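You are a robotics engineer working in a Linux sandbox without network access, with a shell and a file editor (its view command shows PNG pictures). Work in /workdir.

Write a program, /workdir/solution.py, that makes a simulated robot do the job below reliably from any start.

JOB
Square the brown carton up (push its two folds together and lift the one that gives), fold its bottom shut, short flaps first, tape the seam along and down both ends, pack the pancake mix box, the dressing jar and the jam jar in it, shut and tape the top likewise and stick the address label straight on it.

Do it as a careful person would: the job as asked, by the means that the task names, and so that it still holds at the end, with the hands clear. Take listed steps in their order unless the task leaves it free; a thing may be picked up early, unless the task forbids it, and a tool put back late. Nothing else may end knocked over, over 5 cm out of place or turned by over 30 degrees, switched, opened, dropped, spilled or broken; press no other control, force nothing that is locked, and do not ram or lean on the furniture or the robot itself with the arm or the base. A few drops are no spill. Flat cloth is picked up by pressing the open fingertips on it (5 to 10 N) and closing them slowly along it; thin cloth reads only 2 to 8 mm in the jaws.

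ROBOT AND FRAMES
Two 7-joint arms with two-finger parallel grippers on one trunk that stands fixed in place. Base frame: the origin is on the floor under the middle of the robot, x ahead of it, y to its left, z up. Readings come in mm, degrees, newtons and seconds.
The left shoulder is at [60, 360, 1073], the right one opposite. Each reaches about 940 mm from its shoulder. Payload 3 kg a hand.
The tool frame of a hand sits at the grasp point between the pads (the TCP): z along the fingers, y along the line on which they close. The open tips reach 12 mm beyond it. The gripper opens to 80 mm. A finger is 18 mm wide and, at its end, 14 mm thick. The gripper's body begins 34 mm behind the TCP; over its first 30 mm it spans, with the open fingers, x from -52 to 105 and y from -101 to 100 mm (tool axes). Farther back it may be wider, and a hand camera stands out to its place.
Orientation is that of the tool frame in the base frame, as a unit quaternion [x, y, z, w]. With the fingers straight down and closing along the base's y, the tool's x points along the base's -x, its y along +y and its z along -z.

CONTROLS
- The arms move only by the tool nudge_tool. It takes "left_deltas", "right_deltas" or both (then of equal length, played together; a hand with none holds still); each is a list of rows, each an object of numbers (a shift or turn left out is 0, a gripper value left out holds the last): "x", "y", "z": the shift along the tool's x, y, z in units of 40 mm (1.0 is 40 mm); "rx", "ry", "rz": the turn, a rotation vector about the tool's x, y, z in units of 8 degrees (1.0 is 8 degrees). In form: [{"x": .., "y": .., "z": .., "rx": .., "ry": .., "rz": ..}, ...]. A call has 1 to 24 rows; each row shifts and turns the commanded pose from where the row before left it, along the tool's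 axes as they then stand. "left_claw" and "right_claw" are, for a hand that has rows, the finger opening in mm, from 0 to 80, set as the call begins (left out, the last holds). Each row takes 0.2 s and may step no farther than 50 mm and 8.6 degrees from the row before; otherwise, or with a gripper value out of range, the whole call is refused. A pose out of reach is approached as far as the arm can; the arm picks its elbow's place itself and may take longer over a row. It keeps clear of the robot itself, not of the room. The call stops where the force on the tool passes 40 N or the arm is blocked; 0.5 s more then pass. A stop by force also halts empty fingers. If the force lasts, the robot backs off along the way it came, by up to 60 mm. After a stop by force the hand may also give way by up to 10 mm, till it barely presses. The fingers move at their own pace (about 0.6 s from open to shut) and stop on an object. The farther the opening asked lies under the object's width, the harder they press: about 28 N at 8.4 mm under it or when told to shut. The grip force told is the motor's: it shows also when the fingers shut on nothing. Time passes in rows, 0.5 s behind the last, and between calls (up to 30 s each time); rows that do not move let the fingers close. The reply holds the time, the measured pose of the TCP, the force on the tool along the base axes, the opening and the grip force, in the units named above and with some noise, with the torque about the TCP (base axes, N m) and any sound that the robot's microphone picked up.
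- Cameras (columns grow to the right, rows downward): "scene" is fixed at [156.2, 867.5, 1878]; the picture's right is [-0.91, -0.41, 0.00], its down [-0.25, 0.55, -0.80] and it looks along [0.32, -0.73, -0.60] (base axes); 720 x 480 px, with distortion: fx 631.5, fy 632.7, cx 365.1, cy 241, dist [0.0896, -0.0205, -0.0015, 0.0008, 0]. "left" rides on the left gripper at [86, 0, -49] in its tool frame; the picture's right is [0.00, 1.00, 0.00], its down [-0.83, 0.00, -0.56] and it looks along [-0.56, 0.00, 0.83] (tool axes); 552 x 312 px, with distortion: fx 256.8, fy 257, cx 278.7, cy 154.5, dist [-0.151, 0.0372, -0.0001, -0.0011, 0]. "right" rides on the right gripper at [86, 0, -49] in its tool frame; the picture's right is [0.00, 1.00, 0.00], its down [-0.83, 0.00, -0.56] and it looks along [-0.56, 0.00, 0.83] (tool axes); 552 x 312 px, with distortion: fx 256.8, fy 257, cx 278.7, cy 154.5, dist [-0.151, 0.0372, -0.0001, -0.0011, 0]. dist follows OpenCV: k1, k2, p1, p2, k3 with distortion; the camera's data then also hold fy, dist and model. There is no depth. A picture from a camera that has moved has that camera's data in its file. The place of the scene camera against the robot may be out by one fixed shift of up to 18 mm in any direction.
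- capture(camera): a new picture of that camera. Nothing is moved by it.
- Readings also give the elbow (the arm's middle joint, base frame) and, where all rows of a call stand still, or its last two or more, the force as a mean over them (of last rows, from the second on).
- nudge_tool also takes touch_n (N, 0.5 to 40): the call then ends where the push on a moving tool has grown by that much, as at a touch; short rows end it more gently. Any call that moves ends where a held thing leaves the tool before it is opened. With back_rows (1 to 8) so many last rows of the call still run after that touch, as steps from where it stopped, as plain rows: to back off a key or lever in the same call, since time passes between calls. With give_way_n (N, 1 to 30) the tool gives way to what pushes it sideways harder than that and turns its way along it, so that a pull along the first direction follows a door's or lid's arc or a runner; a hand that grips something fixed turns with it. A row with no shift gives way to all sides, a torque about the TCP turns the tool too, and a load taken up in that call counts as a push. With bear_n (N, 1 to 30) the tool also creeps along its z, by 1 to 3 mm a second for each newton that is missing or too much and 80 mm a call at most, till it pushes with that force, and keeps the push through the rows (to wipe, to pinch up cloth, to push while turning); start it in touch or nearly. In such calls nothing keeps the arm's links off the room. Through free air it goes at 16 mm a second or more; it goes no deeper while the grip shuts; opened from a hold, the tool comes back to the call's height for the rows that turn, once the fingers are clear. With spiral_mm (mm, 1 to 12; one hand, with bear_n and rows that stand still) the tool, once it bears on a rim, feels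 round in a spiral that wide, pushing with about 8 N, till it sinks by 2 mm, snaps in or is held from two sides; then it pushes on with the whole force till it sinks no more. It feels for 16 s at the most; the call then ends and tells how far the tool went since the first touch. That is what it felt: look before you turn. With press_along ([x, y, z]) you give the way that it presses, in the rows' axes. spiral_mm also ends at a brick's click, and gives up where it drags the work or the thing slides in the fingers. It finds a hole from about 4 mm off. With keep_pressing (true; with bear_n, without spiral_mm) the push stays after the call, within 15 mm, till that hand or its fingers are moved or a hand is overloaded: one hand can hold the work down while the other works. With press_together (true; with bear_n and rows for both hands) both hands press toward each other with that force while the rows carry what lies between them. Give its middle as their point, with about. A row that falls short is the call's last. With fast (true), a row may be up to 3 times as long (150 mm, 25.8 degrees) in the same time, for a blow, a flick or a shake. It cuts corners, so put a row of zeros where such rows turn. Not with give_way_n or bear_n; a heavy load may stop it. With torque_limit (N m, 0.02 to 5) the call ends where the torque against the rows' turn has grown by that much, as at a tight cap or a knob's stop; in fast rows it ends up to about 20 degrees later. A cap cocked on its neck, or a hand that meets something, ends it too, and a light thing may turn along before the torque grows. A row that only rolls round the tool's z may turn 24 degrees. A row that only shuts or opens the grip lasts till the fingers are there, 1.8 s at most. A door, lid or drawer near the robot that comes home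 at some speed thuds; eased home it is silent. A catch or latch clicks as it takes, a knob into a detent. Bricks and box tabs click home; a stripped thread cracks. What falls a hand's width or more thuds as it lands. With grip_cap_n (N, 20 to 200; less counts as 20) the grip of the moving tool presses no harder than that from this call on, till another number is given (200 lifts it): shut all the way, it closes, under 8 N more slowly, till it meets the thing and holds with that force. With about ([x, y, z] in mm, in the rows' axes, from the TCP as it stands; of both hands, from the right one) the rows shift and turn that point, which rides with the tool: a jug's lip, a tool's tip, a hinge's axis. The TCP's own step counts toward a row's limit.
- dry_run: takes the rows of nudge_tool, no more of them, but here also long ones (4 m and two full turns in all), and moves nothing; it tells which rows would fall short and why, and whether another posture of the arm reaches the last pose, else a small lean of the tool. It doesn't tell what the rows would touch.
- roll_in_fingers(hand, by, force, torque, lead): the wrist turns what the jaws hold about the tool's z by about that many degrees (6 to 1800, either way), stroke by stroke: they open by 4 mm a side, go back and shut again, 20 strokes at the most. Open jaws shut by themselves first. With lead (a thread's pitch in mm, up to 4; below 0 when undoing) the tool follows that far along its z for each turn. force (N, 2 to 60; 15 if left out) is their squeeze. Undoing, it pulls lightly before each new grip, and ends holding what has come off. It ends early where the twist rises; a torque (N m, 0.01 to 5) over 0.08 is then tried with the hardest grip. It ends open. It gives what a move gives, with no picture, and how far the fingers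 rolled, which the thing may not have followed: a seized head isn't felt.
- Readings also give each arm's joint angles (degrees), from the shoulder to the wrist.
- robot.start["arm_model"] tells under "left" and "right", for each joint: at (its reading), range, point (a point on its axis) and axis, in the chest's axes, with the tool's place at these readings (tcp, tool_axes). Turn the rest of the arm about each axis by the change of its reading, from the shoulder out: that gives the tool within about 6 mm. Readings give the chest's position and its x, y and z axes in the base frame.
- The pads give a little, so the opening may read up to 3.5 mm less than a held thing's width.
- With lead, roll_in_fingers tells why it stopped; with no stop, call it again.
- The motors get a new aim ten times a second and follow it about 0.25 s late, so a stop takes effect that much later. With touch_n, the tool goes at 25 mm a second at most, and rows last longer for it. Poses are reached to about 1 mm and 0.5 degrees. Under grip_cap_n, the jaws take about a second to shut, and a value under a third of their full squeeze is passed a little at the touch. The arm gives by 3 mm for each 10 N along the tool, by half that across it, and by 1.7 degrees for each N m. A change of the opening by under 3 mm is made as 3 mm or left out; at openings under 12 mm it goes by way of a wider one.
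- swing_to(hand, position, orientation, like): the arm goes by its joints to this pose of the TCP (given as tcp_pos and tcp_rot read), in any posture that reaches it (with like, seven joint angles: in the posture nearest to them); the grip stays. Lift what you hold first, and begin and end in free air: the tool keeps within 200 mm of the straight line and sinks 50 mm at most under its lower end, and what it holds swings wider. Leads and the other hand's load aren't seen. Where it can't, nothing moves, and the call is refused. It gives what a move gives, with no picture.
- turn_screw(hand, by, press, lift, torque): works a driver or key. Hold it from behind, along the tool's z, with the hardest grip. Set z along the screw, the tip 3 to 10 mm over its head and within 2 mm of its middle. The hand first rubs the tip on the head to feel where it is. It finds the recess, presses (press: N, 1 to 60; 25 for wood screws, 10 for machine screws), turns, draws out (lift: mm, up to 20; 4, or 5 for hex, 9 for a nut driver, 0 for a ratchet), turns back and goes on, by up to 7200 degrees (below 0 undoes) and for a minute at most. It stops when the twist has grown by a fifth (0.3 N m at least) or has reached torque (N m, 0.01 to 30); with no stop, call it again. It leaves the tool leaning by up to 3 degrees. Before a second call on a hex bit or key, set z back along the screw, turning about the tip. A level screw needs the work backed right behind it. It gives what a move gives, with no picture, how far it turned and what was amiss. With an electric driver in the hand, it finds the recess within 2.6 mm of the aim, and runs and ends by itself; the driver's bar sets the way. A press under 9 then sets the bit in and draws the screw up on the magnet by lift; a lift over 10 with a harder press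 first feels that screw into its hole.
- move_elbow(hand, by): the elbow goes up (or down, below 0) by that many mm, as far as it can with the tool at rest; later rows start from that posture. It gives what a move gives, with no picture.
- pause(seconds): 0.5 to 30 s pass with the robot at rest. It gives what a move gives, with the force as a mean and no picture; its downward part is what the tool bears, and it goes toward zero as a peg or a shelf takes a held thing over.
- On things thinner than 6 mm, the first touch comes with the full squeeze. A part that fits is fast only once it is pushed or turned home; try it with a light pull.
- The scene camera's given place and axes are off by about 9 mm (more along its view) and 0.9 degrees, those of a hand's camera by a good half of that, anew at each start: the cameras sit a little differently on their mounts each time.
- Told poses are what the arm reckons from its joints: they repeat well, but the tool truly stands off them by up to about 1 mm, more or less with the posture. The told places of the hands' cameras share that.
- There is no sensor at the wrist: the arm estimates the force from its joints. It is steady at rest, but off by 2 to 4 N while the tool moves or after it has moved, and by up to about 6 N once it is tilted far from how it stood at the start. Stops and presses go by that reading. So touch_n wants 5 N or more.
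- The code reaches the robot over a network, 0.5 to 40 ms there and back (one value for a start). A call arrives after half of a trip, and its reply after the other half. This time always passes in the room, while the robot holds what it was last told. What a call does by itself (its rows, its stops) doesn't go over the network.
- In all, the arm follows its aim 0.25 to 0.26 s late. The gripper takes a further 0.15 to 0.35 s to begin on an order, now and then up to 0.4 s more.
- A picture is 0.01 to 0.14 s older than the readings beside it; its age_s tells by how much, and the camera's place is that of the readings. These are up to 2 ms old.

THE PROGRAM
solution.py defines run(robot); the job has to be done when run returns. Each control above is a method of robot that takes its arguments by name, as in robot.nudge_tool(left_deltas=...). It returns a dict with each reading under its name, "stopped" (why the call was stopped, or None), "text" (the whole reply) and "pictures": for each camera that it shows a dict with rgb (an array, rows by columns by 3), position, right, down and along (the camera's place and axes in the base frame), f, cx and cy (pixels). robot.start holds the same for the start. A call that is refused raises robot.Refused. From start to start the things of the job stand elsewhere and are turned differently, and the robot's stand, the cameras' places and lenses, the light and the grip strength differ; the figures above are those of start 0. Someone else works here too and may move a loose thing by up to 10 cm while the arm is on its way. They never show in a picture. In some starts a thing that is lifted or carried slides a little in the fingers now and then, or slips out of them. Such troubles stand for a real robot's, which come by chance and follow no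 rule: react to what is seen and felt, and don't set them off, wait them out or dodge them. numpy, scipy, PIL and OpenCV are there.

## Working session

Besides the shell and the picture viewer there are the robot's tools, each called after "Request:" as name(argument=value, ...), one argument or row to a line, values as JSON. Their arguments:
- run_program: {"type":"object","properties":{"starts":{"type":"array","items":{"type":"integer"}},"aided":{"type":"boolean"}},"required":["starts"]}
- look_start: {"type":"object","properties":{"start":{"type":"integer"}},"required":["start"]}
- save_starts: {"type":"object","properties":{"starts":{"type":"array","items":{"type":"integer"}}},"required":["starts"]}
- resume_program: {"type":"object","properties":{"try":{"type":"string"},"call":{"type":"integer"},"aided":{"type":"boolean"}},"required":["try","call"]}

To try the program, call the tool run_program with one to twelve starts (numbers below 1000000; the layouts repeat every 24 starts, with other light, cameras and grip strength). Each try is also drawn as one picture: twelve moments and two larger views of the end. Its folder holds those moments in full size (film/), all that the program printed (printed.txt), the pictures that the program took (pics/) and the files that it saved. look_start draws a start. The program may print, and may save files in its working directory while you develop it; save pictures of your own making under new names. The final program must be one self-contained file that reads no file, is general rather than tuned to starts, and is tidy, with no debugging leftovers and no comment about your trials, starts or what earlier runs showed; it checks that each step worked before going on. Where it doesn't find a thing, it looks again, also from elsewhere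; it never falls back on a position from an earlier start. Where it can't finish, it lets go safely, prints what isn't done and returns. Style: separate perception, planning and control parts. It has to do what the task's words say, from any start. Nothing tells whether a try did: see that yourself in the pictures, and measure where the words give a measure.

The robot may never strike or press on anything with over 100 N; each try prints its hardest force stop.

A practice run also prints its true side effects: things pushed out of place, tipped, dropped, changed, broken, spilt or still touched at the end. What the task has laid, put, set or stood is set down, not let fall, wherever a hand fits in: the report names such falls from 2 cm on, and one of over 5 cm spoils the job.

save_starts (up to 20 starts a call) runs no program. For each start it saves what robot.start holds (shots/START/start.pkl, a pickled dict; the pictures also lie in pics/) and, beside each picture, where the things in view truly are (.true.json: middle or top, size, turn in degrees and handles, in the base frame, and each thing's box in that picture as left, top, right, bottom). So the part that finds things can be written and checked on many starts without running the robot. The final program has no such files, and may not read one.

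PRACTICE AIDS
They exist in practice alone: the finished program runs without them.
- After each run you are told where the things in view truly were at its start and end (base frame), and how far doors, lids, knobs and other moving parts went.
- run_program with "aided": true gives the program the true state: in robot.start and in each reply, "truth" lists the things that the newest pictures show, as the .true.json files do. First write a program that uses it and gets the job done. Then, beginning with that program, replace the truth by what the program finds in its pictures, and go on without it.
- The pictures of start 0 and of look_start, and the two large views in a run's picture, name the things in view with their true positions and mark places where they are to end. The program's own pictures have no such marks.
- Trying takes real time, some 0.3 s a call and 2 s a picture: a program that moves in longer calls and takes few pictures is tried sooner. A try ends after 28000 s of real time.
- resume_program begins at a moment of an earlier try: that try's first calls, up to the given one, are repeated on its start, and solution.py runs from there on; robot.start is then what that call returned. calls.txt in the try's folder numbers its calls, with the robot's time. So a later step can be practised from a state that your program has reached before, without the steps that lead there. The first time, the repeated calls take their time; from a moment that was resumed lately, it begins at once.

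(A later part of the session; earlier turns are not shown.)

```bash
cd /workdir; cat src/40_plans.py
```

```text
# =============================================================================================
# Planning: the paths of the steps
# =============================================================================================

SIDES = {'left': 1, 'right': -1}
LONG_WALLS = {'left': LEFT, 'right': RIGHT}


def by_hand(pairs):
    return {hand: [pair[hand] for pair in pairs] for hand in pairs[0]}


# ---- squaring the carton up

def fold_grip(floor, skew, left_push, right_push):
    """Fingertips in the notches of both folds.  The left hand leans out as the wall rises toward its camera."""
    lean = ramp(skew, (15, 30, 45, 60, 70, 90), (10, 12, 25, 38, 45, 63))
    left_height = max(CARD, 1.5 + 18 * sin(lean), 2 + 61 * sin(lean) - 56 * cos(lean))
    crease = floor.at(0, -LENGTH / 2, CARD)
    left = crease + floor.y * math.sqrt(LENGTH ** 2 - (left_height - CARD) ** 2) + Z * (left_height - CARD)
    right = crease + (Z * sin(skew) - floor.y * cos(skew)) * (WIDTH - right_push)
    return {'left': Pose.touching(left + unit(right - left) * left_push, leaning(-floor.y, lean), TIP_CAMERA_SIDE),
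            'right': Pose.touching(right, leaning(floor.y, 10), TIP_CAMERA_SIDE)}


def fold_approach(floor, skew=2):
    apart = fold_grip(floor, skew, -7, -7)
    return {hand: [pose.raised(110), pose.raised(12), pose] for hand, pose in apart.items()}


def fold_lift(start, goal, first=2):
    """The folds are pushed together and the right one is lifted, while the carton is slid to its goal."""
    pairs = []
    for skew in span(first, 90, 4):
        push = ramp(skew, (6, 15, 30, 45, 70, 78), (8, 6, 4, 3, 3, 1))
        pairs.append(fold_grip(start.toward(goal, ramp(skew, (max(20, first), 86), (0, 1))), skew, push, push))
    return by_hand(pairs + [fold_grip(goal, 90, 1, 4)])


def fold_release(floor):
    pose = fold_grip(floor, 90, 1, 4)['left']
    return [pose.moved(floor.y * 8 - Z * 3), pose.moved(floor.y * 22 - Z * 2), pose.moved(floor.y * 45 + Z * 60),
            pose.moved(floor.y * 60 + Z * 200)]


def fold_arc(floor, first, last):
    """The right fingertips alone carry their fold on, bearing on it so that the carton stays put."""
    return [fold_grip(floor, skew, 0, ramp(skew, (90, 115, 133), (4, 2.5, 1.5)) if last > first else -1)['right']
            for skew in span(first, last, 4)]


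# ---- standing it up

def flap_pinch(carton, aside, camera):
    """A level hand on the edge of the uppermost flap of the lying tube."""
    flap = carton.flap(LEFT)
    pointing = turn(Z, -20) @ -flap.z
    return Pose(flap.at(0, 0, FLAP - 11) + carton.floor().y * aside, axes(pointing, camera * np.cross(Z, pointing)))


def standing_up(carton, place):
    """The carton's poses from lying to standing on its flaps at a place."""
    floor, poses = carton.floor(), []
    swivel = wrap(place.yaw - floor.yaw + 90, 180)
    swivel += 180 if swivel < 0 else 0
    for share in np.linspace(0, 1, 13):
        tip = 90 * ramp(share, (0, 0.7), (0, 1))
        under = (WIDTH / 2 + CARD) * cos(tip) + ON_FLAPS * sin(tip)
        middle = floor.p + (place.p - floor.p) * share + Z * (under + 25)
        poses.append(Pose(middle, turn(Z, swivel * ramp(share, (0.1, 1), (0, 1))) @ turn(floor.y, tip) @ carton.pose.R))
    return poses + [poses[-1].raised(-19), poses[-1].raised(-26.5)]


def flap_slide(carton, goal, camera):
    """A hand comes down on the edge of the right flap of the standing carton, and slides the carton by it."""
    flap = carton.flap(RIGHT)
    pinch = Pose(flap.at(0, 0, FLAP - 10), axes(-flap.z, camera * flap.x))
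    return [pinch.backed(50)] + riding(pinch, [carton.pose, carton.pose.raised(1), goal.raised(1)])


# ---- folding the flaps

def short_fold(carton, wall, angle, press):
    """The shut right fingertips ride on the free edge of a short flap."""
    inward = -carton.wall(wall).y
    edge = carton.flap(wall, min(angle, 90)).at(0, CARD / 2, FLAP) + carton.pose.y * 15 - inward * 2
    sunk = press + 59 * math.tan(math.radians(max(0, angle - 90)))
    return Pose.touching(edge - Z * sunk, leaning(carton.pose.y, 28), TIP_FAR_SIDE)


def short_folding(carton, wall):
    first = carton.upper[wall]
    touch = short_fold(carton, wall, first, 0)
    fold = [short_fold(carton, wall, angle, ramp(angle, (0, 20, 45, 90), (6, 4.5, 2, 0.5)))
            for angle in span(first, 110, 5)]
    back = [short_fold(carton, wall, angle, -2) for angle in span(100, 40, 10)]
    return [touch.raised(35), touch.raised(4)], fold, back + [back[-1].raised(40)]


def short_hold(carton, angle):
    """The right fingertips on the free edges of both short flaps, and the opening with which they keep to the edges."""
    height = SHORT_HINGE + FLAP * cos(angle) + CARD / 2 * sin(angle) - 0.5
    return (Pose.touching(carton.pose.at(0, 15, height), leaning(carton.pose.y, 28), TIP_FAR_SIDE),
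            ramp(angle, (55, 65, 75, 90), (80, 68, 60, 56)))


def long_fold(carton, hand, angle, press):
    """Shut fingertips ride on the free edge of a long flap; the left ones keep clear of the holding hand."""
    along, out, back, twist = (-85, 35, 35, 18) if hand == 'left' else (36, 30, 5, 0)
    box, wall = carton.pose, LONG_WALLS[hand]
    pointing = -Z - carton.wall(wall).y * math.tan(math.radians(out)) + box.x * math.tan(math.radians(back))
    edge = carton.flap(wall, angle).at(0, CARD / 2, FLAP) + box.x * along
    return Pose.touching(edge - Z * press, axes(pointing, -box.x) @ turn(Z, twist), TIP_CAMERA_SIDE)


def long_folding(carton, hand, first, last):
    return [long_fold(carton, hand, angle, ramp(angle, (-30, 0, 20, 45, 90), (3, 4.5, 5.5, 2.5, 0)))
            for angle in span(first, last, 5)]


def seam_press(carton, depth=11):
    """The left fingertips astride the seam, at its near end."""
    lid = carton.lid()
    return Pose.touching(lid.at(-82, 0, -depth), leaning(-lid.x, -35), TIP_CAMERA_SIDE)


def side_press(carton, depth=13):
    """The left fingertips on the left flap, beside the gun's track."""
    lid = carton.lid()
    return Pose.touching(lid.at(20, 52, -depth), leaning(lid.y, -45), TIP_CAMERA_SIDE)


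# ---- turning it over

SQUEEZE = 9              # mm by which each hand is sent into its wall


def tipped(carton, site):
    """The carton after a quarter turn: from bottom up on to its far end, and from there upright."""
    if carton.stands():
        return carton.changed(pose=site @ Pose((15, 0, LENGTH / 2 + CARD), turn(Y, 90) @ turn(Z, 90 - carton.skew)))
    return Carton(site.raised(ON_BOTTOM), lower=SHUT, skew=180 - carton.skew)


def pivot(carton, aside):
    """An upright frame between the long walls, aside from their middle along the tube."""
    return Pose(carton.pose.at(0, 0, aside), axes(carton.pose.y, np.cross(carton.pose.y, Z)) @ turn(X, 90))


def wall_press(middle, side, angle, cone, press):
    """Fingertips on a long wall; the wrist points toward the robot at angle 0 and straight up at 90."""
    outward = side * middle.y
    wrist = outward * sin(cone) + (middle.z * sin(angle) - middle.x * cos(angle)) * cos(cone)
    return Pose.touching(middle.p + outward * (WIDTH / 2 + CARD - press), axes(-wrist, outward), TIP_FAR_SIDE)


def squeeze(middle, turned, press):
    """The left fingertips are a pivot; the open right ones turn the carton about it."""
    return {'left': wall_press(middle, 1, 75, 50, press), 'right': wall_press(middle, -1, 35 + turned, 45, press)}


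def quarter_turn(carton, site):
    """Both hands' paths: down beside the carton, on to its walls, round with it, off the walls, and up."""
    aside = 0 if carton.stands() else 10
    start, goal = pivot(carton, -aside), pivot(tipped(carton, site), aside)
    below, beside = start.p[2] - site.p[2], goal.p[2] - site.p[2]
    turning = [squeeze(start.raised(12), 0, SQUEEZE)]
    for turned in span(0, 90, 7.5):
        height = site.p[2] + below * cos(turned) + beside * sin(turned) + 14
        turning.append(squeeze(start.toward(goal, turned / 90).at_height(height), turned, SQUEEZE))
    return [by_hand(pairs) for pairs in (
        [squeeze(start.raised(130), 0, -25), squeeze(start, 0, -25), squeeze(start, 0, -6)],
        [squeeze(start, 0, SQUEEZE)],
        turning + [squeeze(goal.raised(5), 90, SQUEEZE), squeeze(goal.raised(-0.5), 90, SQUEEZE)],
        [squeeze(goal, 90, -15)],
        [squeeze(goal.raised(25), 90, -25), squeeze(goal.raised(190), 90, -60)])]


# ---- opening the top out for packing

def flap_push(flap, R, reach, face):
    """The fingertips' nearest edge on a flap's inner (-1) or outer (+1) face."""
    tip = min((TIP_CAMERA_SIDE, TIP_FAR_SIDE), key=lambda tip: face * (R @ tip) @ flap.y)
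    return Pose.touching(flap.at(0, face * CARD / 2, reach), R, tip)


def long_spread(carton, angle):
    lean = ramp(-angle, (0, 40, 90), (22, 20, 8))
    return {hand: flap_push(carton.flap(wall, angle), leaning(carton.wall(wall).y, -lean), 63, -1)
            for hand, wall in LONG_WALLS.items()}


def long_gather(carton, angle, lean=35):
    """The fingers lift the spread long flaps by their edges, then push on their outer faces."""
    poses = {}
    for hand, wall in LONG_WALLS.items():
        flap, R = carton.flap(wall, angle), leaning(carton.wall(wall).y, -lean)
        poses[hand] = (Pose.touching(flap.at(0, CARD / 2, FLAP), R, TIP_FAR_SIDE - 14 * Z) if angle < -lean
                       else Pose.touching(flap.at(0, CARD / 2, FLAP - 14), R, TIP_FAR_SIDE))
    return poses


# ---- taping

GUN_HOLD = Pose(GUN_GRIP, axes(-Z, -X))


def gun_pose(lid, along, height, pitch):
    """The gun with its roller's middle at this place over the seam, its handle raised by pitch."""
    forward, up = lid.x * cos(pitch) - Z * sin(pitch), lid.x * sin(pitch) + Z * cos(pitch)
    return Pose.touching(lid.at(along, 0, height), np.column_stack([forward, up, np.cross(forward, up)]), GUN_ROLLER)


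def tape_track(extra):
    """Stretches of (along, height, pitch) of the roller: up the far end, along the seam, down the near end.

    The roller is sent into the card, and farthest at the far end, where the gun yields most in the fingers."""
    end, (far_gap, top_gap, near_gap) = LENGTH / 2 + CARD, ROLLER_RADIUS - vec(8.5, 5, 4.5) - extra
    far = [(end + far_gap, height, 95) for height in (-44, -36, -28, -18, -9, 0)]
    far += [(end + ramp(a, (0, 90), (far_gap, top_gap)) * cos(a), top_gap * sin(a), 95 - a * 20 / 90) for a in span(15, 90, 15)]
    top = [(along, top_gap, ramp(along, (-end, end), (35, 75))) for along in span(end, -end, 12)]
    near = [(-end - near_gap * sin(a), top_gap * cos(a), 35 - a * 50 / 90) for a in span(10, 90, 10)]
    near += [(-end - near_gap, height, -15) for height in (-8, -18, -28, -38, -48)]
    return far, top, near


def taping(lid, sunk=0, extra=0):
    """The hand's paths along the three stretches and for the cut, with a gun that has sunk so far out of the fingers.

    For the cut the roller backs off the near end and the handle rises, till the blade faces the wall."""
    tracks = *tape_track(extra), [(-135, -46, pitch) for pitch in span(-15, 55, 7)]
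    return [[gun_pose(lid, *stop) @ GUN_HOLD.raised(sunk) for stop in track] for track in tracks]


# ---- labelling

LABEL_ASIDE = 36         # from the seam
LABEL_BALLS = np.array([(x, 0, z, radius) for x in (-20, 20) for z, radius in ((50, 22), (85, 36))], float)


def label_hold(frame, point, pitch, camera):
    """A hand that points along the frame's x and down by pitch, closing in the upright plane."""
    return Pose(point, axes(frame.x * cos(pitch) - Z * sin(pitch), camera * frame.y))


def label_peeling(feeder, camera):
    pinch = label_hold(feeder, feeder.outer(LABEL_END + (6, 0, 13)), 37, camera)
    lifts = ((0, 10), (8, 30), (25, 60), (45, 90), (50, 130))
    return [pinch.backed(45), pinch] + [pinch.moved(feeder.x * ahead + Z * up) for ahead, up in lifts]


def label_laying(lid, camera):
    """The hanging label's far end is set on a long flap, and the hand comes down in an arc round it."""
    end = lid.at(LABEL_LENGTH / 2, LABEL_ASIDE, 0)
    arc = [label_hold(lid, end + 106 * (Z * sin(angle) - lid.x * cos(angle)), 45, camera) for angle in span(55, 12.5, 5)]
    return [arc[0].raised(50)] + arc


def label_pin(lid, depth):
    """The shut left fingertips on the far part of the label, with the hand leaning out of the right one's way."""
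    R = leaning(turn(Z, -15) @ lid.y, -45) @ turn(Z, 75)
    return Pose.touching(lid.at(36, LABEL_ASIDE, -depth), R, -np.sign(R[2]) * (9, 14, 12))


def label_dab(lid, along, depth):
    return Pose.touching(lid.at(along, LABEL_ASIDE, -depth), leaning(-lid.x, 0), 12 * Z)


# ---- taking things

def good_grasp(name, place, camera_side, lean):
    """The fingertips near the top of a good, which leaves the hand high above it."""
    height, aside = (PANCAKE_SIZE[2] - (5 if lean else 0), 0) if name == PANCAKE else (JAR_HEIGHT - 1, -lean / 5)
    return Pose(place.at(0, 0, height) + camera_side * aside, leaning(camera_side, lean))


def hub_hold(gun, azimuth, lean, short):
    """The fingertips on both sides of the gun's low knob, or pressed on its roll so far short of the knob."""
    outward = heading(azimuth)
    ahead, depth = (-short, 7) if short else (ramp(lean, (10, 20, 45), (-5, -1.5, 2)), 1)
    return Pose.touching(gun.outer(GUN_HUB) + outward * ahead - Z * depth, leaning(outward, lean), TIP_FAR_SIDE)


def flat_press(floor, depth):
    """The open fingertips on the middle of the flat carton."""
    return Pose.touching(floor.at(0, -WIDTH / 2, 12 - depth), leaning(-floor.x, 0), 12 * Z)


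def riding(pose, places):
    """The poses of a hand that goes with a thing through these places; it has this pose at the first."""
    hold = places[0].inverse() @ pose
    return [place @ hold for place in places]


def load_balls(name, hold):
    """Small balls all over a thing that is held; hold is the tool's pose in the thing's frame."""
    points = hold.inner(np.vstack([solid.surface(55) for solid in SHAPES[name]]))
    return np.column_stack([points, np.full(len(points), 2.0)])


# ---- looking

SURVEY_VIEWS = ((-60, -280, -25), (-20, -20, 5), (-80, 240, 40),              # the target on the table, and the azimuth
                (60, -330, 0), (60, 330, 55), (-120, 0, 25), (0, -200, 30), (0, 200, 15))
CALIBRATING_VIEWS = ((170, 8, 340), (85, 24, 400), (0, 0, 280), (-80, 24, 340))              # azimuth, slant, distance
OTHER_VIEWS = ((0, 0, 0), (45, 10, 0), (-45, 10, 0), (-20, 5, 30), (20, 5, 0), (0, 15, 130), (-20, 25, 60), (-80, 0, 0), (80, 0, 0))


def viewpoint(target, azimuth, slant, distance):
    """The hand's pose whose camera looks at a target along azimuth, slanting so far from straight down."""
    sight = heading(azimuth) * sin(slant) - Z * cos(slant)
    return Pose.touching(target - sight * distance, leaning(-heading(azimuth), CAMERA_SLANT - slant), CAMERA.p)
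```

```bash
cd /workdir; cat src/45_choices.py
```

```text
# =============================================================================================
# Planning: where to work and how to take things
# =============================================================================================

BEST_SITE = vec(648, -215, 0)          # where both hands reach all of the carton best
FOLD_OFFSET = (-20, -110, 0)           # where the carton is squared up, from there
PARKS = {'left': Pose((400, 230, 1100), DOWN), 'right': Pose((430, -520, 1100), DOWN)}
UPRIGHT_REACH, KNOB_REACH = 790, 900   # from the shoulder: with the fingers straight down, and to the gun's knob
OUTLINES = {name: np.vstack([solid.surface(30) for solid in SHAPES[name]]) for name in (*GOODS, GUN)}
PACKING_LEANS = {PANCAKE: 15, DRESSING: -14, JAM: -14}
SHIFTING_LEANS = (0, -14, 14, -28, 28)
CARRYING_HEIGHTS = (16, JAR_HEIGHT + 14, 2 * ON_BOTTOM + FLAP + 14)
SLOTS = {PANCAKE: 0, DRESSING: 60, JAM: -60}      # along the carton


def hand_balls(poses, opening=0):
    balls = np.vstack([HAND_BALLS, finger_balls(opening)])
    return np.vstack([np.column_stack([pose.outer(balls[:, :3]), balls[:, 3]]) for pose in poses])


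GRIPPING_BALLS = np.vstack([(*GUN_GRIP, 0), hand_balls([GUN_HOLD, GUN_HOLD.raised(60)], 50)])      # in the gun's frame


def ball_room(balls, solids):
    return float(clearance(balls[:, :3], solids, balls[:, 3]))


def hand_room(poses, solids, opening=0):
    return ball_room(hand_balls(poses, opening), solids)


def gap(name, place, solids):
    return float(clearance(place.outer(OUTLINES[name]), solids))


class Slides:
    """The easiest ways by which the gun slides and turns, on a grid of places round the one it has."""

    STEPS, HALF = vec(10, 10, 8), np.array((36, 36, 16))

    def __init__(self, start, solids, toll):
        """toll tells for places of the gun's knob how much they are to be avoided."""
        self.start, self.knob, shape = start, start.outer(GUN_HUB), 2 * self.HALF + 1
        self.changes = (np.indices(shape).reshape(3, -1).T - self.HALF) * self.STEPS
        self.gaps = self.measure(solids)
        tolls = 1 + (np.maximum(16 - self.gaps, 0) / 4) ** 3 + toll(self.knob + self.changes * (1, 1, 0))
        tolls[(np.abs(self.changes) == self.HALF * self.STEPS).any(axis=1)] = 1e4
        moves = np.array([move for move in itertools.product((-1, 0, 1), repeat=3) if any(move)])
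        lengths = np.linalg.norm(moves * self.STEPS * (1, 1, 2), axis=1)
        graph = sparse.spdiags(np.outer(lengths, tolls), moves @ (shape[1] * shape[2], shape[2], 1), len(tolls), len(tolls))
        self.costs, self.previous = sparse.csgraph.dijkstra(graph.tocsr(), indices=len(tolls) // 2, return_predecessors=True)

    def measure(self, solids):
        """The gun's distance to the solids at each place, read from a map with 2 mm to the pixel."""
        free = np.ones((600, 600), np.uint8)
        for corners in (solid.corners() - self.knob for solid in solids):
            if corners[:, 2].min() < 10:
                cv2.fillConvexPoly(free, cv2.convexHull(np.rint(corners[:, 1::-1] / 2 + 300).astype(np.int32)), 0)
        distances, layers = 2 * cv2.distanceTransform(free, cv2.DIST_L2, 5) - 2, []
        for change in self.changes[:2 * self.HALF[2] + 1]:
            pixels = np.rint((shifted(self.start, change, self.knob).outer(OUTLINES[GUN]) - self.knob)[:, :2] / 2 + 300).astype(int)
            layers.append(np.min([distances[i:i + 361:5, j:j + 361:5] for i, j in np.unique(pixels, axis=0)], axis=0))
        return np.stack(layers, axis=-1).ravel()

    def place(self, cell):
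        return shifted(self.start, self.changes[cell], self.knob)

    def carried(self, points, cells):
        """Where points of the gun are at each of these places."""
        changes, points = self.changes[cells], self.start.outer(points) - self.knob
        angles = np.radians(changes[:, 2, None, None])
        return (points * (1, 1, 0) * np.cos(angles) + np.cross(Z, points) * np.sin(angles) + points * Z
                + self.knob + (changes * (1, 1, 0))[:, None])

    def nearest(self, place):
        change = (*(place.outer(GUN_HUB) - self.knob)[:2], wrap(place.yaw - self.start.yaw))
        return np.linalg.norm(self.changes - change, axis=1).argmin()

    def way(self, cell):
        """The places on the way to one of the grid, with the corners rounded."""
        cells = [cell]
        while self.previous[cells[-1]] >= 0:
            cells.append(self.previous[cells[-1]])
        changes = self.changes[cells[::-1]]
        changes[1:-1] = (changes[:-2] + changes[1:-1] + changes[2:]) / 3
        return [shifted(self.start, change, self.knob) for change in (*changes[:-1:2], changes[-1])]


class Planner:
    """Chooses places and grasps that suit the room and the arms."""

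    def __init__(self, arms, room):
        self.arms, self.room = arms, room

    def on_table(self, points):
        """How far inside the table's edges the outermost of these points is."""
        inside = vec(TABLE_DEPTH, TABLE_WIDTH) / 2 - np.abs(self.room.places[TABLE].inner(points)[..., :2])
        return inside.min(axis=(-2, -1))

    def out_from(self, hand, point):
        return (point - self.arms[hand].shoulder) * (1, 1, 0)

    def best(self, paths, *handled, hand='right', opening=0, enough=Routes.GOOD + 4):
        """The path that the arm can follow best."""
        solids, best = self.room.solids(*handled), (0, None)
        for path in paths:
            rating = self.arms[hand].best_rating(path, solids, finger_balls(opening))
            if rating > best[0]:
                best = rating, path
            if rating >= enough:
                break
        if best[1] is None:
            raise Trouble('the %s hand cannot reach there' % hand)
        return best[1]

    @staticmethod
    def slide(name, start, goal, solids):
        """The places through which a thing slides to a goal without meeting these solids, or None."""
        least = min(10, *(gap(name, place, solids) - 2 for place in (start, goal)))
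        middle, across = start.toward(goal, 0.5), np.cross(Z, unit(goal.p - start.p + 1e-6 * X))
        for bend in (0, -20, 20, -40, 40, -70, 70):
            way = between(start, middle.moved(across * bend), 4)[:-1] + between(middle.moved(across * bend), goal, 4)
            if clearance(np.vstack([place.outer(OUTLINES[name]) for place in way]), solids) >= least:
                return way
        return None

    # ---- the places of the carton

    def site(self):
        """Where the carton is to stand: as near the best place as the table allows."""
        table = self.room.places[TABLE]
        corners = block((-LENGTH / 2, LENGTH / 2), (-WIDTH / 2, WIDTH / 2), (0, 0)).corners()
        site = Pose(BEST_SITE).at_height(table.p[2])
        return site.moved(table.x * max(0, -TABLE_DEPTH / 2 - table.inner(site.outer(corners))[:, 0].min()))

    def fold_goal(self):
        site = self.site()
        goal = site @ Pose(FOLD_OFFSET)
        return goal.moved(self.room.places[TABLE].x * max(0, 10 - self.on_table(goal.outer([(-40, -105, 0), (-40, 105, 0)]))))

    def foldable(self, floor, spare):
        """Whether both hands get at the folds of the flat carton here, with so much to spare."""
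        poses = fold_grip(floor, 2, -7, -7)
        room = min(hand_room(poses.values(), self.obstacles(CARTON, *GOODS), 30) - 5,
                   830 - np.linalg.norm(self.out_from('left', poses['left'].p)),
                   self.on_table(floor.outer([(0, -LENGTH / 2, 0), (0, LENGTH / 2, 0)])) - 25,
                   25 - abs(floor.yaw))
        return room >= spare and self.arms['left'].best_rating(fold_lift(floor, self.fold_goal())['left'][::3]) > 8 + spare / 2

    def fold_start(self):
        """Where to slide the flat carton so that both hands get at its folds."""
        now, goal = self.room.carton.floor(), self.fold_goal()
        fixed = self.room.solids(CARTON, TABLE, *GOODS)
        outline = now.inner(np.vstack([solid.surface(60) for solid in self.room.carton.solids()]))
        places = [Pose.upright(goal.at(ahead, aside, 0), yaw) for ahead in range(-30, 91, 15) for aside in range(50, 231, 15)
                  for yaw in np.clip(now.yaw + vec(0, -10, 10, -20), -15, 15)]
        places.sort(key=lambda place: 2 * (place.p - goal.p) @ goal.y + place.distance_to(now) + 3 * place.angle_to(now))
        least = min(5, clearance(now.outer(outline), fixed) - 1)
        for place in places:
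            if all(clearance(pose.outer(outline), fixed) >= least for pose in between(now, place)) and self.foldable(place, 12):
                return place
        raise Trouble('there is no room to square the carton up')

    def working_space(self, flat=None):
        """Balls that fill what the carton and the hands sweep low over the table; flat is where the flat carton is slid."""
        site, now = self.site(), self.room.carton
        standing, upright = Carton(site.raised(ON_FLAPS)), Carton(site.raised(ON_BOTTOM))
        cartons, poses = [now] + [upright.changed(upper=(angle, 0, angle, 0)) for angle in (-100, -135)], []
        if flat is not None:
            goal = self.fold_goal()
            cartons += [Carton.lying(pose, 2) for pose in between(now.floor(), flat, 4)]
            cartons += [Carton.lying(pose, skew) for pose, skew in zip(between(flat, goal, 3), (20, 40, 65, 90))]
            cartons += [Carton(pose) for pose in standing_up(cartons[-1], site)[::2]]
            poses += fold_approach(flat)['left'] + fold_lift(flat, goal)['left'][::2] + fold_release(goal)
        if flat is not None or now.pose.p[2] > upright.pose.p[2] + 20:
            cartons += [Carton(site.moved(site.x * ahead).raised(ON_BOTTOM), lower=SHUT) for ahead in (-30, 30)]
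            for stage in (standing if flat is not None else now, tipped(standing, site)):
                poses += [pose for paths in quarter_turn(stage, site) for pose in paths['left']]
        poses += [long_spread(upright, angle)['left'] for angle in (-100, -135)]
        poses += taping(standing.lid())[0][:2]
        points = np.vstack([solid.surface(40) for carton in cartons for solid in carton.solids()])
        balls = np.vstack([hand_balls(poses, 30), np.column_stack([points, np.full(len(points), 6.0)])])
        return balls[balls[:, 2] - balls[:, 3] < site.p[2] + JAR_HEIGHT + 25]

    # ---- the goods

    def reaches(self, hand, pose, spare=0):
        """Whether a grasp is within the arm's reach, which grows as the hand leans toward its shoulder."""
        outward = self.out_from(hand, pose.p)
        return np.linalg.norm(outward) + spare < UPRIGHT_REACH + 165 * (pose.z @ unit(outward))

    def grasps(self, hand, name, place, leans, solids, spare=0, along=0):
        """The grasps of a good at a place that are within reach and clear of these solids, with so much to spare."""
        inward = bearing(-self.out_from(hand, place.p))
        sides = [place.yaw, place.yaw + 180] if name == PANCAKE else [inward + by for by in range(-180, 180, 20)]
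        sides.sort(key=lambda side: abs(wrap(side - inward)))
        for lean, side in itertools.product(leans, sides):
            grasp = good_grasp(name, place.moved(place.x * along), heading(side), lean)
            if self.reaches(hand, grasp, spare) and hand_room([grasp, grasp.raised(40), grasp.raised(90)], solids, 76) > 2 + spare / 2:
                yield grasp

    def any_grasps(self, name, solids):
        """The hands and grasps for shifting a good.  The pancake box is taken off its middle only if need be."""
        for offsets in ((0,), (-20, 20), (-32, 32)) if name == PANCAKE else ((0,),):
            found = [(hand, grasp) for lean in SHIFTING_LEANS for hand in ('right', 'left') for along in offsets
                     for grasp in self.grasps(hand, name, self.room.places[name], [lean], solids, along=along)]
            if found:
                break
        return found

    def obstacles(self, *but):
        return [solid for solid in self.room.solids(*but) if not solid.support]

    def in_way(self, name, place, space, margin=6):
        return ball_room(space, [solid.placed(place) for solid in SHAPES[name]]) < margin

    def at_its_turn(self, name):
        """What will stand round a good when it is to be packed."""
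        carton = self.room.carton if self.room.carton.lower == SHUT else Carton(self.site().raised(ON_BOTTOM), lower=SHUT)
        if carton.upper[LEFT] > -30:
            carton = carton.changed(upper=(-68, 0, -68, 0))
        return self.obstacles(CARTON, *GOODS[:GOODS.index(name) + 1]) + carton.solids()

    def packable(self, name, place, spare=0):
        """Whether the right hand will be able to take a good at this place as it has to for packing."""
        return any(self.grasps('right', name, place, [PACKING_LEANS[name]], self.at_its_turn(name), spare))

    def takeable(self, name, place, spare=0):
        """Whether a hand will be able to take a good at this place in some way."""
        solids = self.at_its_turn(name)
        return any(any(self.grasps(hand, name, place, SHIFTING_LEANS, solids, spare)) for hand in HANDS)

    def spare_places(self, name):
        """Free places on the table for a good, the nearest first.  The right side is needed till the carton is upright."""
        table, now = self.room.places[TABLE], self.room.places[name]
        others = self.obstacles(name)
        spots = np.array([table.at(x, y, 0) for x in np.arange(-TABLE_DEPTH / 2, TABLE_DEPTH / 2, 15)
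                          for y in np.arange(-TABLE_WIDTH / 4, TABLE_WIDTH / 2, 15)])
        spots = spots[(clearance(spots[:, None] + 8 * Z, others) > 45) & ((spots[:, 1] > BEST_SITE[1]) | (self.room.carton.lower == SHUT))]
        places = [Pose.upright(spot, now.yaw + by) for spot in spots for by in ((0, -30, 30, -60, 60, 90) if name == PANCAKE else (0,))]
        places.sort(key=lambda place: place.distance_to(now) + abs(wrap(place.yaw - now.yaw)))
        return (place for place in places if self.on_table(place.outer(OUTLINES[name])) > 10 and gap(name, place, others) > 24)

    def shifting(self, name, *wishes):
        """The hand and path that take a good to the nearest place that meets the first wish that can be met.

        The path begins above the good, goes down to it and ends with the good set down."""
        now, solids = self.room.places[name], self.obstacles(name)
        grasps = self.any_grasps(name, solids)
        for wish in wishes if grasps else ():
            tried = []
            for place in self.spare_places(name):
                if len(tried) > 30 or any(place.distance_to(old) + place.angle_to(old) < 25 for old in tried) or not wish(place):
                    continue
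                tried.append(place)
                ways = (self.slide(name, now.raised(height), place.raised(height), solids) for height in CARRYING_HEIGHTS)
                way = next(filter(None, ways), None)
                for hand, grasp in grasps if way else ():
                    path = [grasp.raised(90)] + riding(grasp, [now] + way + [place])
                    if (self.reaches(hand, path[-1]) and hand_room(path[1:] + [path[-1].raised(45)], solids, 66) > 2
                            and hand_room(path[2:-1], self.room.carton.solids(), 66) > 8
                            and self.arms[hand].best_rating(path, self.room.solids(name), finger_balls(70)) > 4):
                        return hand, path
        raise Trouble('the %s cannot be set aside' % name)

    def clearing(self, name, space):
        """The shift that takes a good out of the working space, if possible to where it can be packed from."""
        def aside(place):
            return not self.in_way(name, place, space, 16)

        return self.shifting(name, lambda place: aside(place) and self.packable(name, place, 8),
                             lambda place: aside(place) and self.takeable(name, place, 8), aside)

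    def fetching(self, name, space):
        """The shift that takes a good to where it can be packed from."""
        now = self.room.places[name]
        return self.shifting(name, lambda place: place.distance_to(now) > 20 and not self.in_way(name, place, space)
                             and self.packable(name, place, 14))

    def freeing(self, name, blocked, space):
        """The shift that takes a good away from another one, which the hands do not get at."""
        near = [solid.placed(self.room.places[blocked]) for solid in SHAPES[blocked]]
        least = gap(name, self.room.places[name], near) + 45
        return self.shifting(name, lambda place: gap(name, place, near) > least and not self.in_way(name, place, space))

    def packing(self, name):
        """The path that puts a good in the open carton.

        The pancake box goes in the middle, where the hand's body just fits lengthwise; it passes the flaps askew."""
        box = self.room.carton.pose
        slot = box @ Pose((SLOTS[name], 0, 2 * CARD - ON_BOTTOM))
        sides = [box.y, -box.y] if name == PANCAKE else [-box.x * np.sign(SLOTS[name])]
        rim = box.at(0, 0, LONG_HINGE)[2]
        clear = rim + FLAP + 12 + (PANCAKE_SIZE[2] if name == PANCAKE else JAR_HEIGHT)

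        def paths():
            lean, others = PACKING_LEANS[name], self.obstacles(name)
            for grasp in self.grasps('right', name, self.room.places[name], [lean], others):
                for side, askew in itertools.product(sides, (35, -35) if name == PANCAKE else (0,)):
                    put, entry = (good_grasp(name, slot, turn(Z, by) @ side, lean) for by in (0, askew))
                    lowering = [entry.at_height(rim + 25), put.at_height(rim + 5), put]
                    for crossing in crossings(grasp.at_height(clear), entry.at_height(clear)):
                        yield [grasp.raised(90), grasp] + crossing + lowering
        return 'right', self.best(paths(), name, CARTON, opening=70)

    # ---- the tape gun

    def grip_room(self, balls):
        """How much room the hand has at the gun's handle, from where GRIPPING_BALLS are; below 0 it cannot take the gun."""
        spare = UPRIGHT_REACH - 2 - np.linalg.norm((balls[..., 0, :] - self.arms['right'].shoulder)[..., :2], axis=-1)
        return np.minimum(spare, clearance(balls, self.obstacles(GUN), GRIPPING_BALLS[:, 3]) - 2)

    def gun_ready(self):
        return self.grip_room(self.room.places[GUN].outer(GRIPPING_BALLS[:, :3])) >= 0

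    def gun_slides(self):
        def toll(knobs):
            beyond = np.linalg.norm((knobs - self.arms['right'].shoulder)[:, :2], axis=1) - KNOB_REACH + 20
            return np.maximum(beyond, 0) / 10 + np.maximum(110 - self.on_table(knobs[:, None]), 0)
        return Slides(self.room.places[GUN], self.obstacles(GUN), toll)

    def gun_returning(self, home):
        slides = self.gun_slides()
        way = slides.way(slides.nearest(home))
        return way[:max(1, len(way) - 1)] + [home]

    def gun_fetching(self):
        """The gun's slide to a near place with room to take it by the handle."""
        slides, arm = self.gun_slides(), self.arms['right']
        cells = np.flatnonzero((slides.costs < 2500) & (slides.gaps > 3) & (slides.costs > 0))
        cells = cells[np.linalg.norm(self.out_from('right', slides.carried([GUN_GRIP], cells)[:, 0]), axis=1) < UPRIGHT_REACH]
        cells = cells[np.argsort(slides.costs[cells])[:6000]]
        room = np.minimum(self.grip_room(slides.carried(GRIPPING_BALLS[:, :3], cells)), slides.gaps[cells])
        order, failed = np.argsort(slides.costs[cells] + 30 * np.maximum(14 - room, 0)), []
        for cell in cells[order][room[order] > 3]:
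            if len(failed) < 20 and slides.changes[cell, 2] not in failed:
                grip, way = slides.place(cell) @ GUN_HOLD, slides.way(cell)
                if arm.best_rating([grip.raised(90), grip], self.room.solids(GUN), finger_balls(50)) > 4 and any(self.gun_holds(way[-2:], 0)):
                    return way
                failed.append(slides.changes[cell, 2])
        raise Trouble('there is no room to take the tape gun')

    def gun_holds(self, way, short):
        """The hand's paths that take the gun along a way: high above it, just above it, on it all the way, and up."""
        far = max(way, key=lambda place: np.linalg.norm(self.out_from('right', place.outer(GUN_HUB))))
        outward, fixed = bearing(self.out_from('right', far.outer(GUN_HUB))), self.obstacles(GUN)
        for lean, aside in itertools.product((22, 32, 41, 49, 10), (0, -15, 15, -30, 30, -50, 50)):
            path = riding(hub_hold(far, outward + aside, lean, short), [far] + way)[1:]
            if all(self.reaches('right', pose) for pose in path) and hand_room(path + [path[0].raised(30), path[-1].raised(30)], fixed, 50) > 4:
                yield [path[0].raised(130), path[0].raised(12)] + path + [path[-1].raised(50)]

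    def gun_dragging(self, way):
        """The path that takes the gun as far along a way as one hold does, and whether that is a pinch of its knob."""
        for short, count in itertools.product((0, 24, 34, 43), range(len(way), 1, -1)):
            length = way[0].distance_to(way[count - 1]) + way[0].angle_to(way[count - 1])
            if (count == len(way) or length > 20) and (not short or count == 2 or length < 60):
                try:
                    return self.best(self.gun_holds(way[:count], short), GUN, opening=50, enough=8), not short
                except Trouble:
                    continue
        raise Trouble('the right hand cannot slide the tape gun')

    # ---- the label

    def peeling(self):
        """The path that peels the label off, with the camera on a side that also suits the laying."""
        feeder, lid = self.room.places[FEEDER], self.room.carton.lid()
        arm, solids = self.arms['right'], self.room.solids(FEEDER, CARTON)
        camera = max((-1, 1), key=lambda camera: min(arm.best_rating(path, solids, finger_balls(0))
                                                     for path in (label_peeling(feeder, camera), label_laying(lid, camera))))
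        return 'right', label_peeling(feeder, camera)
```

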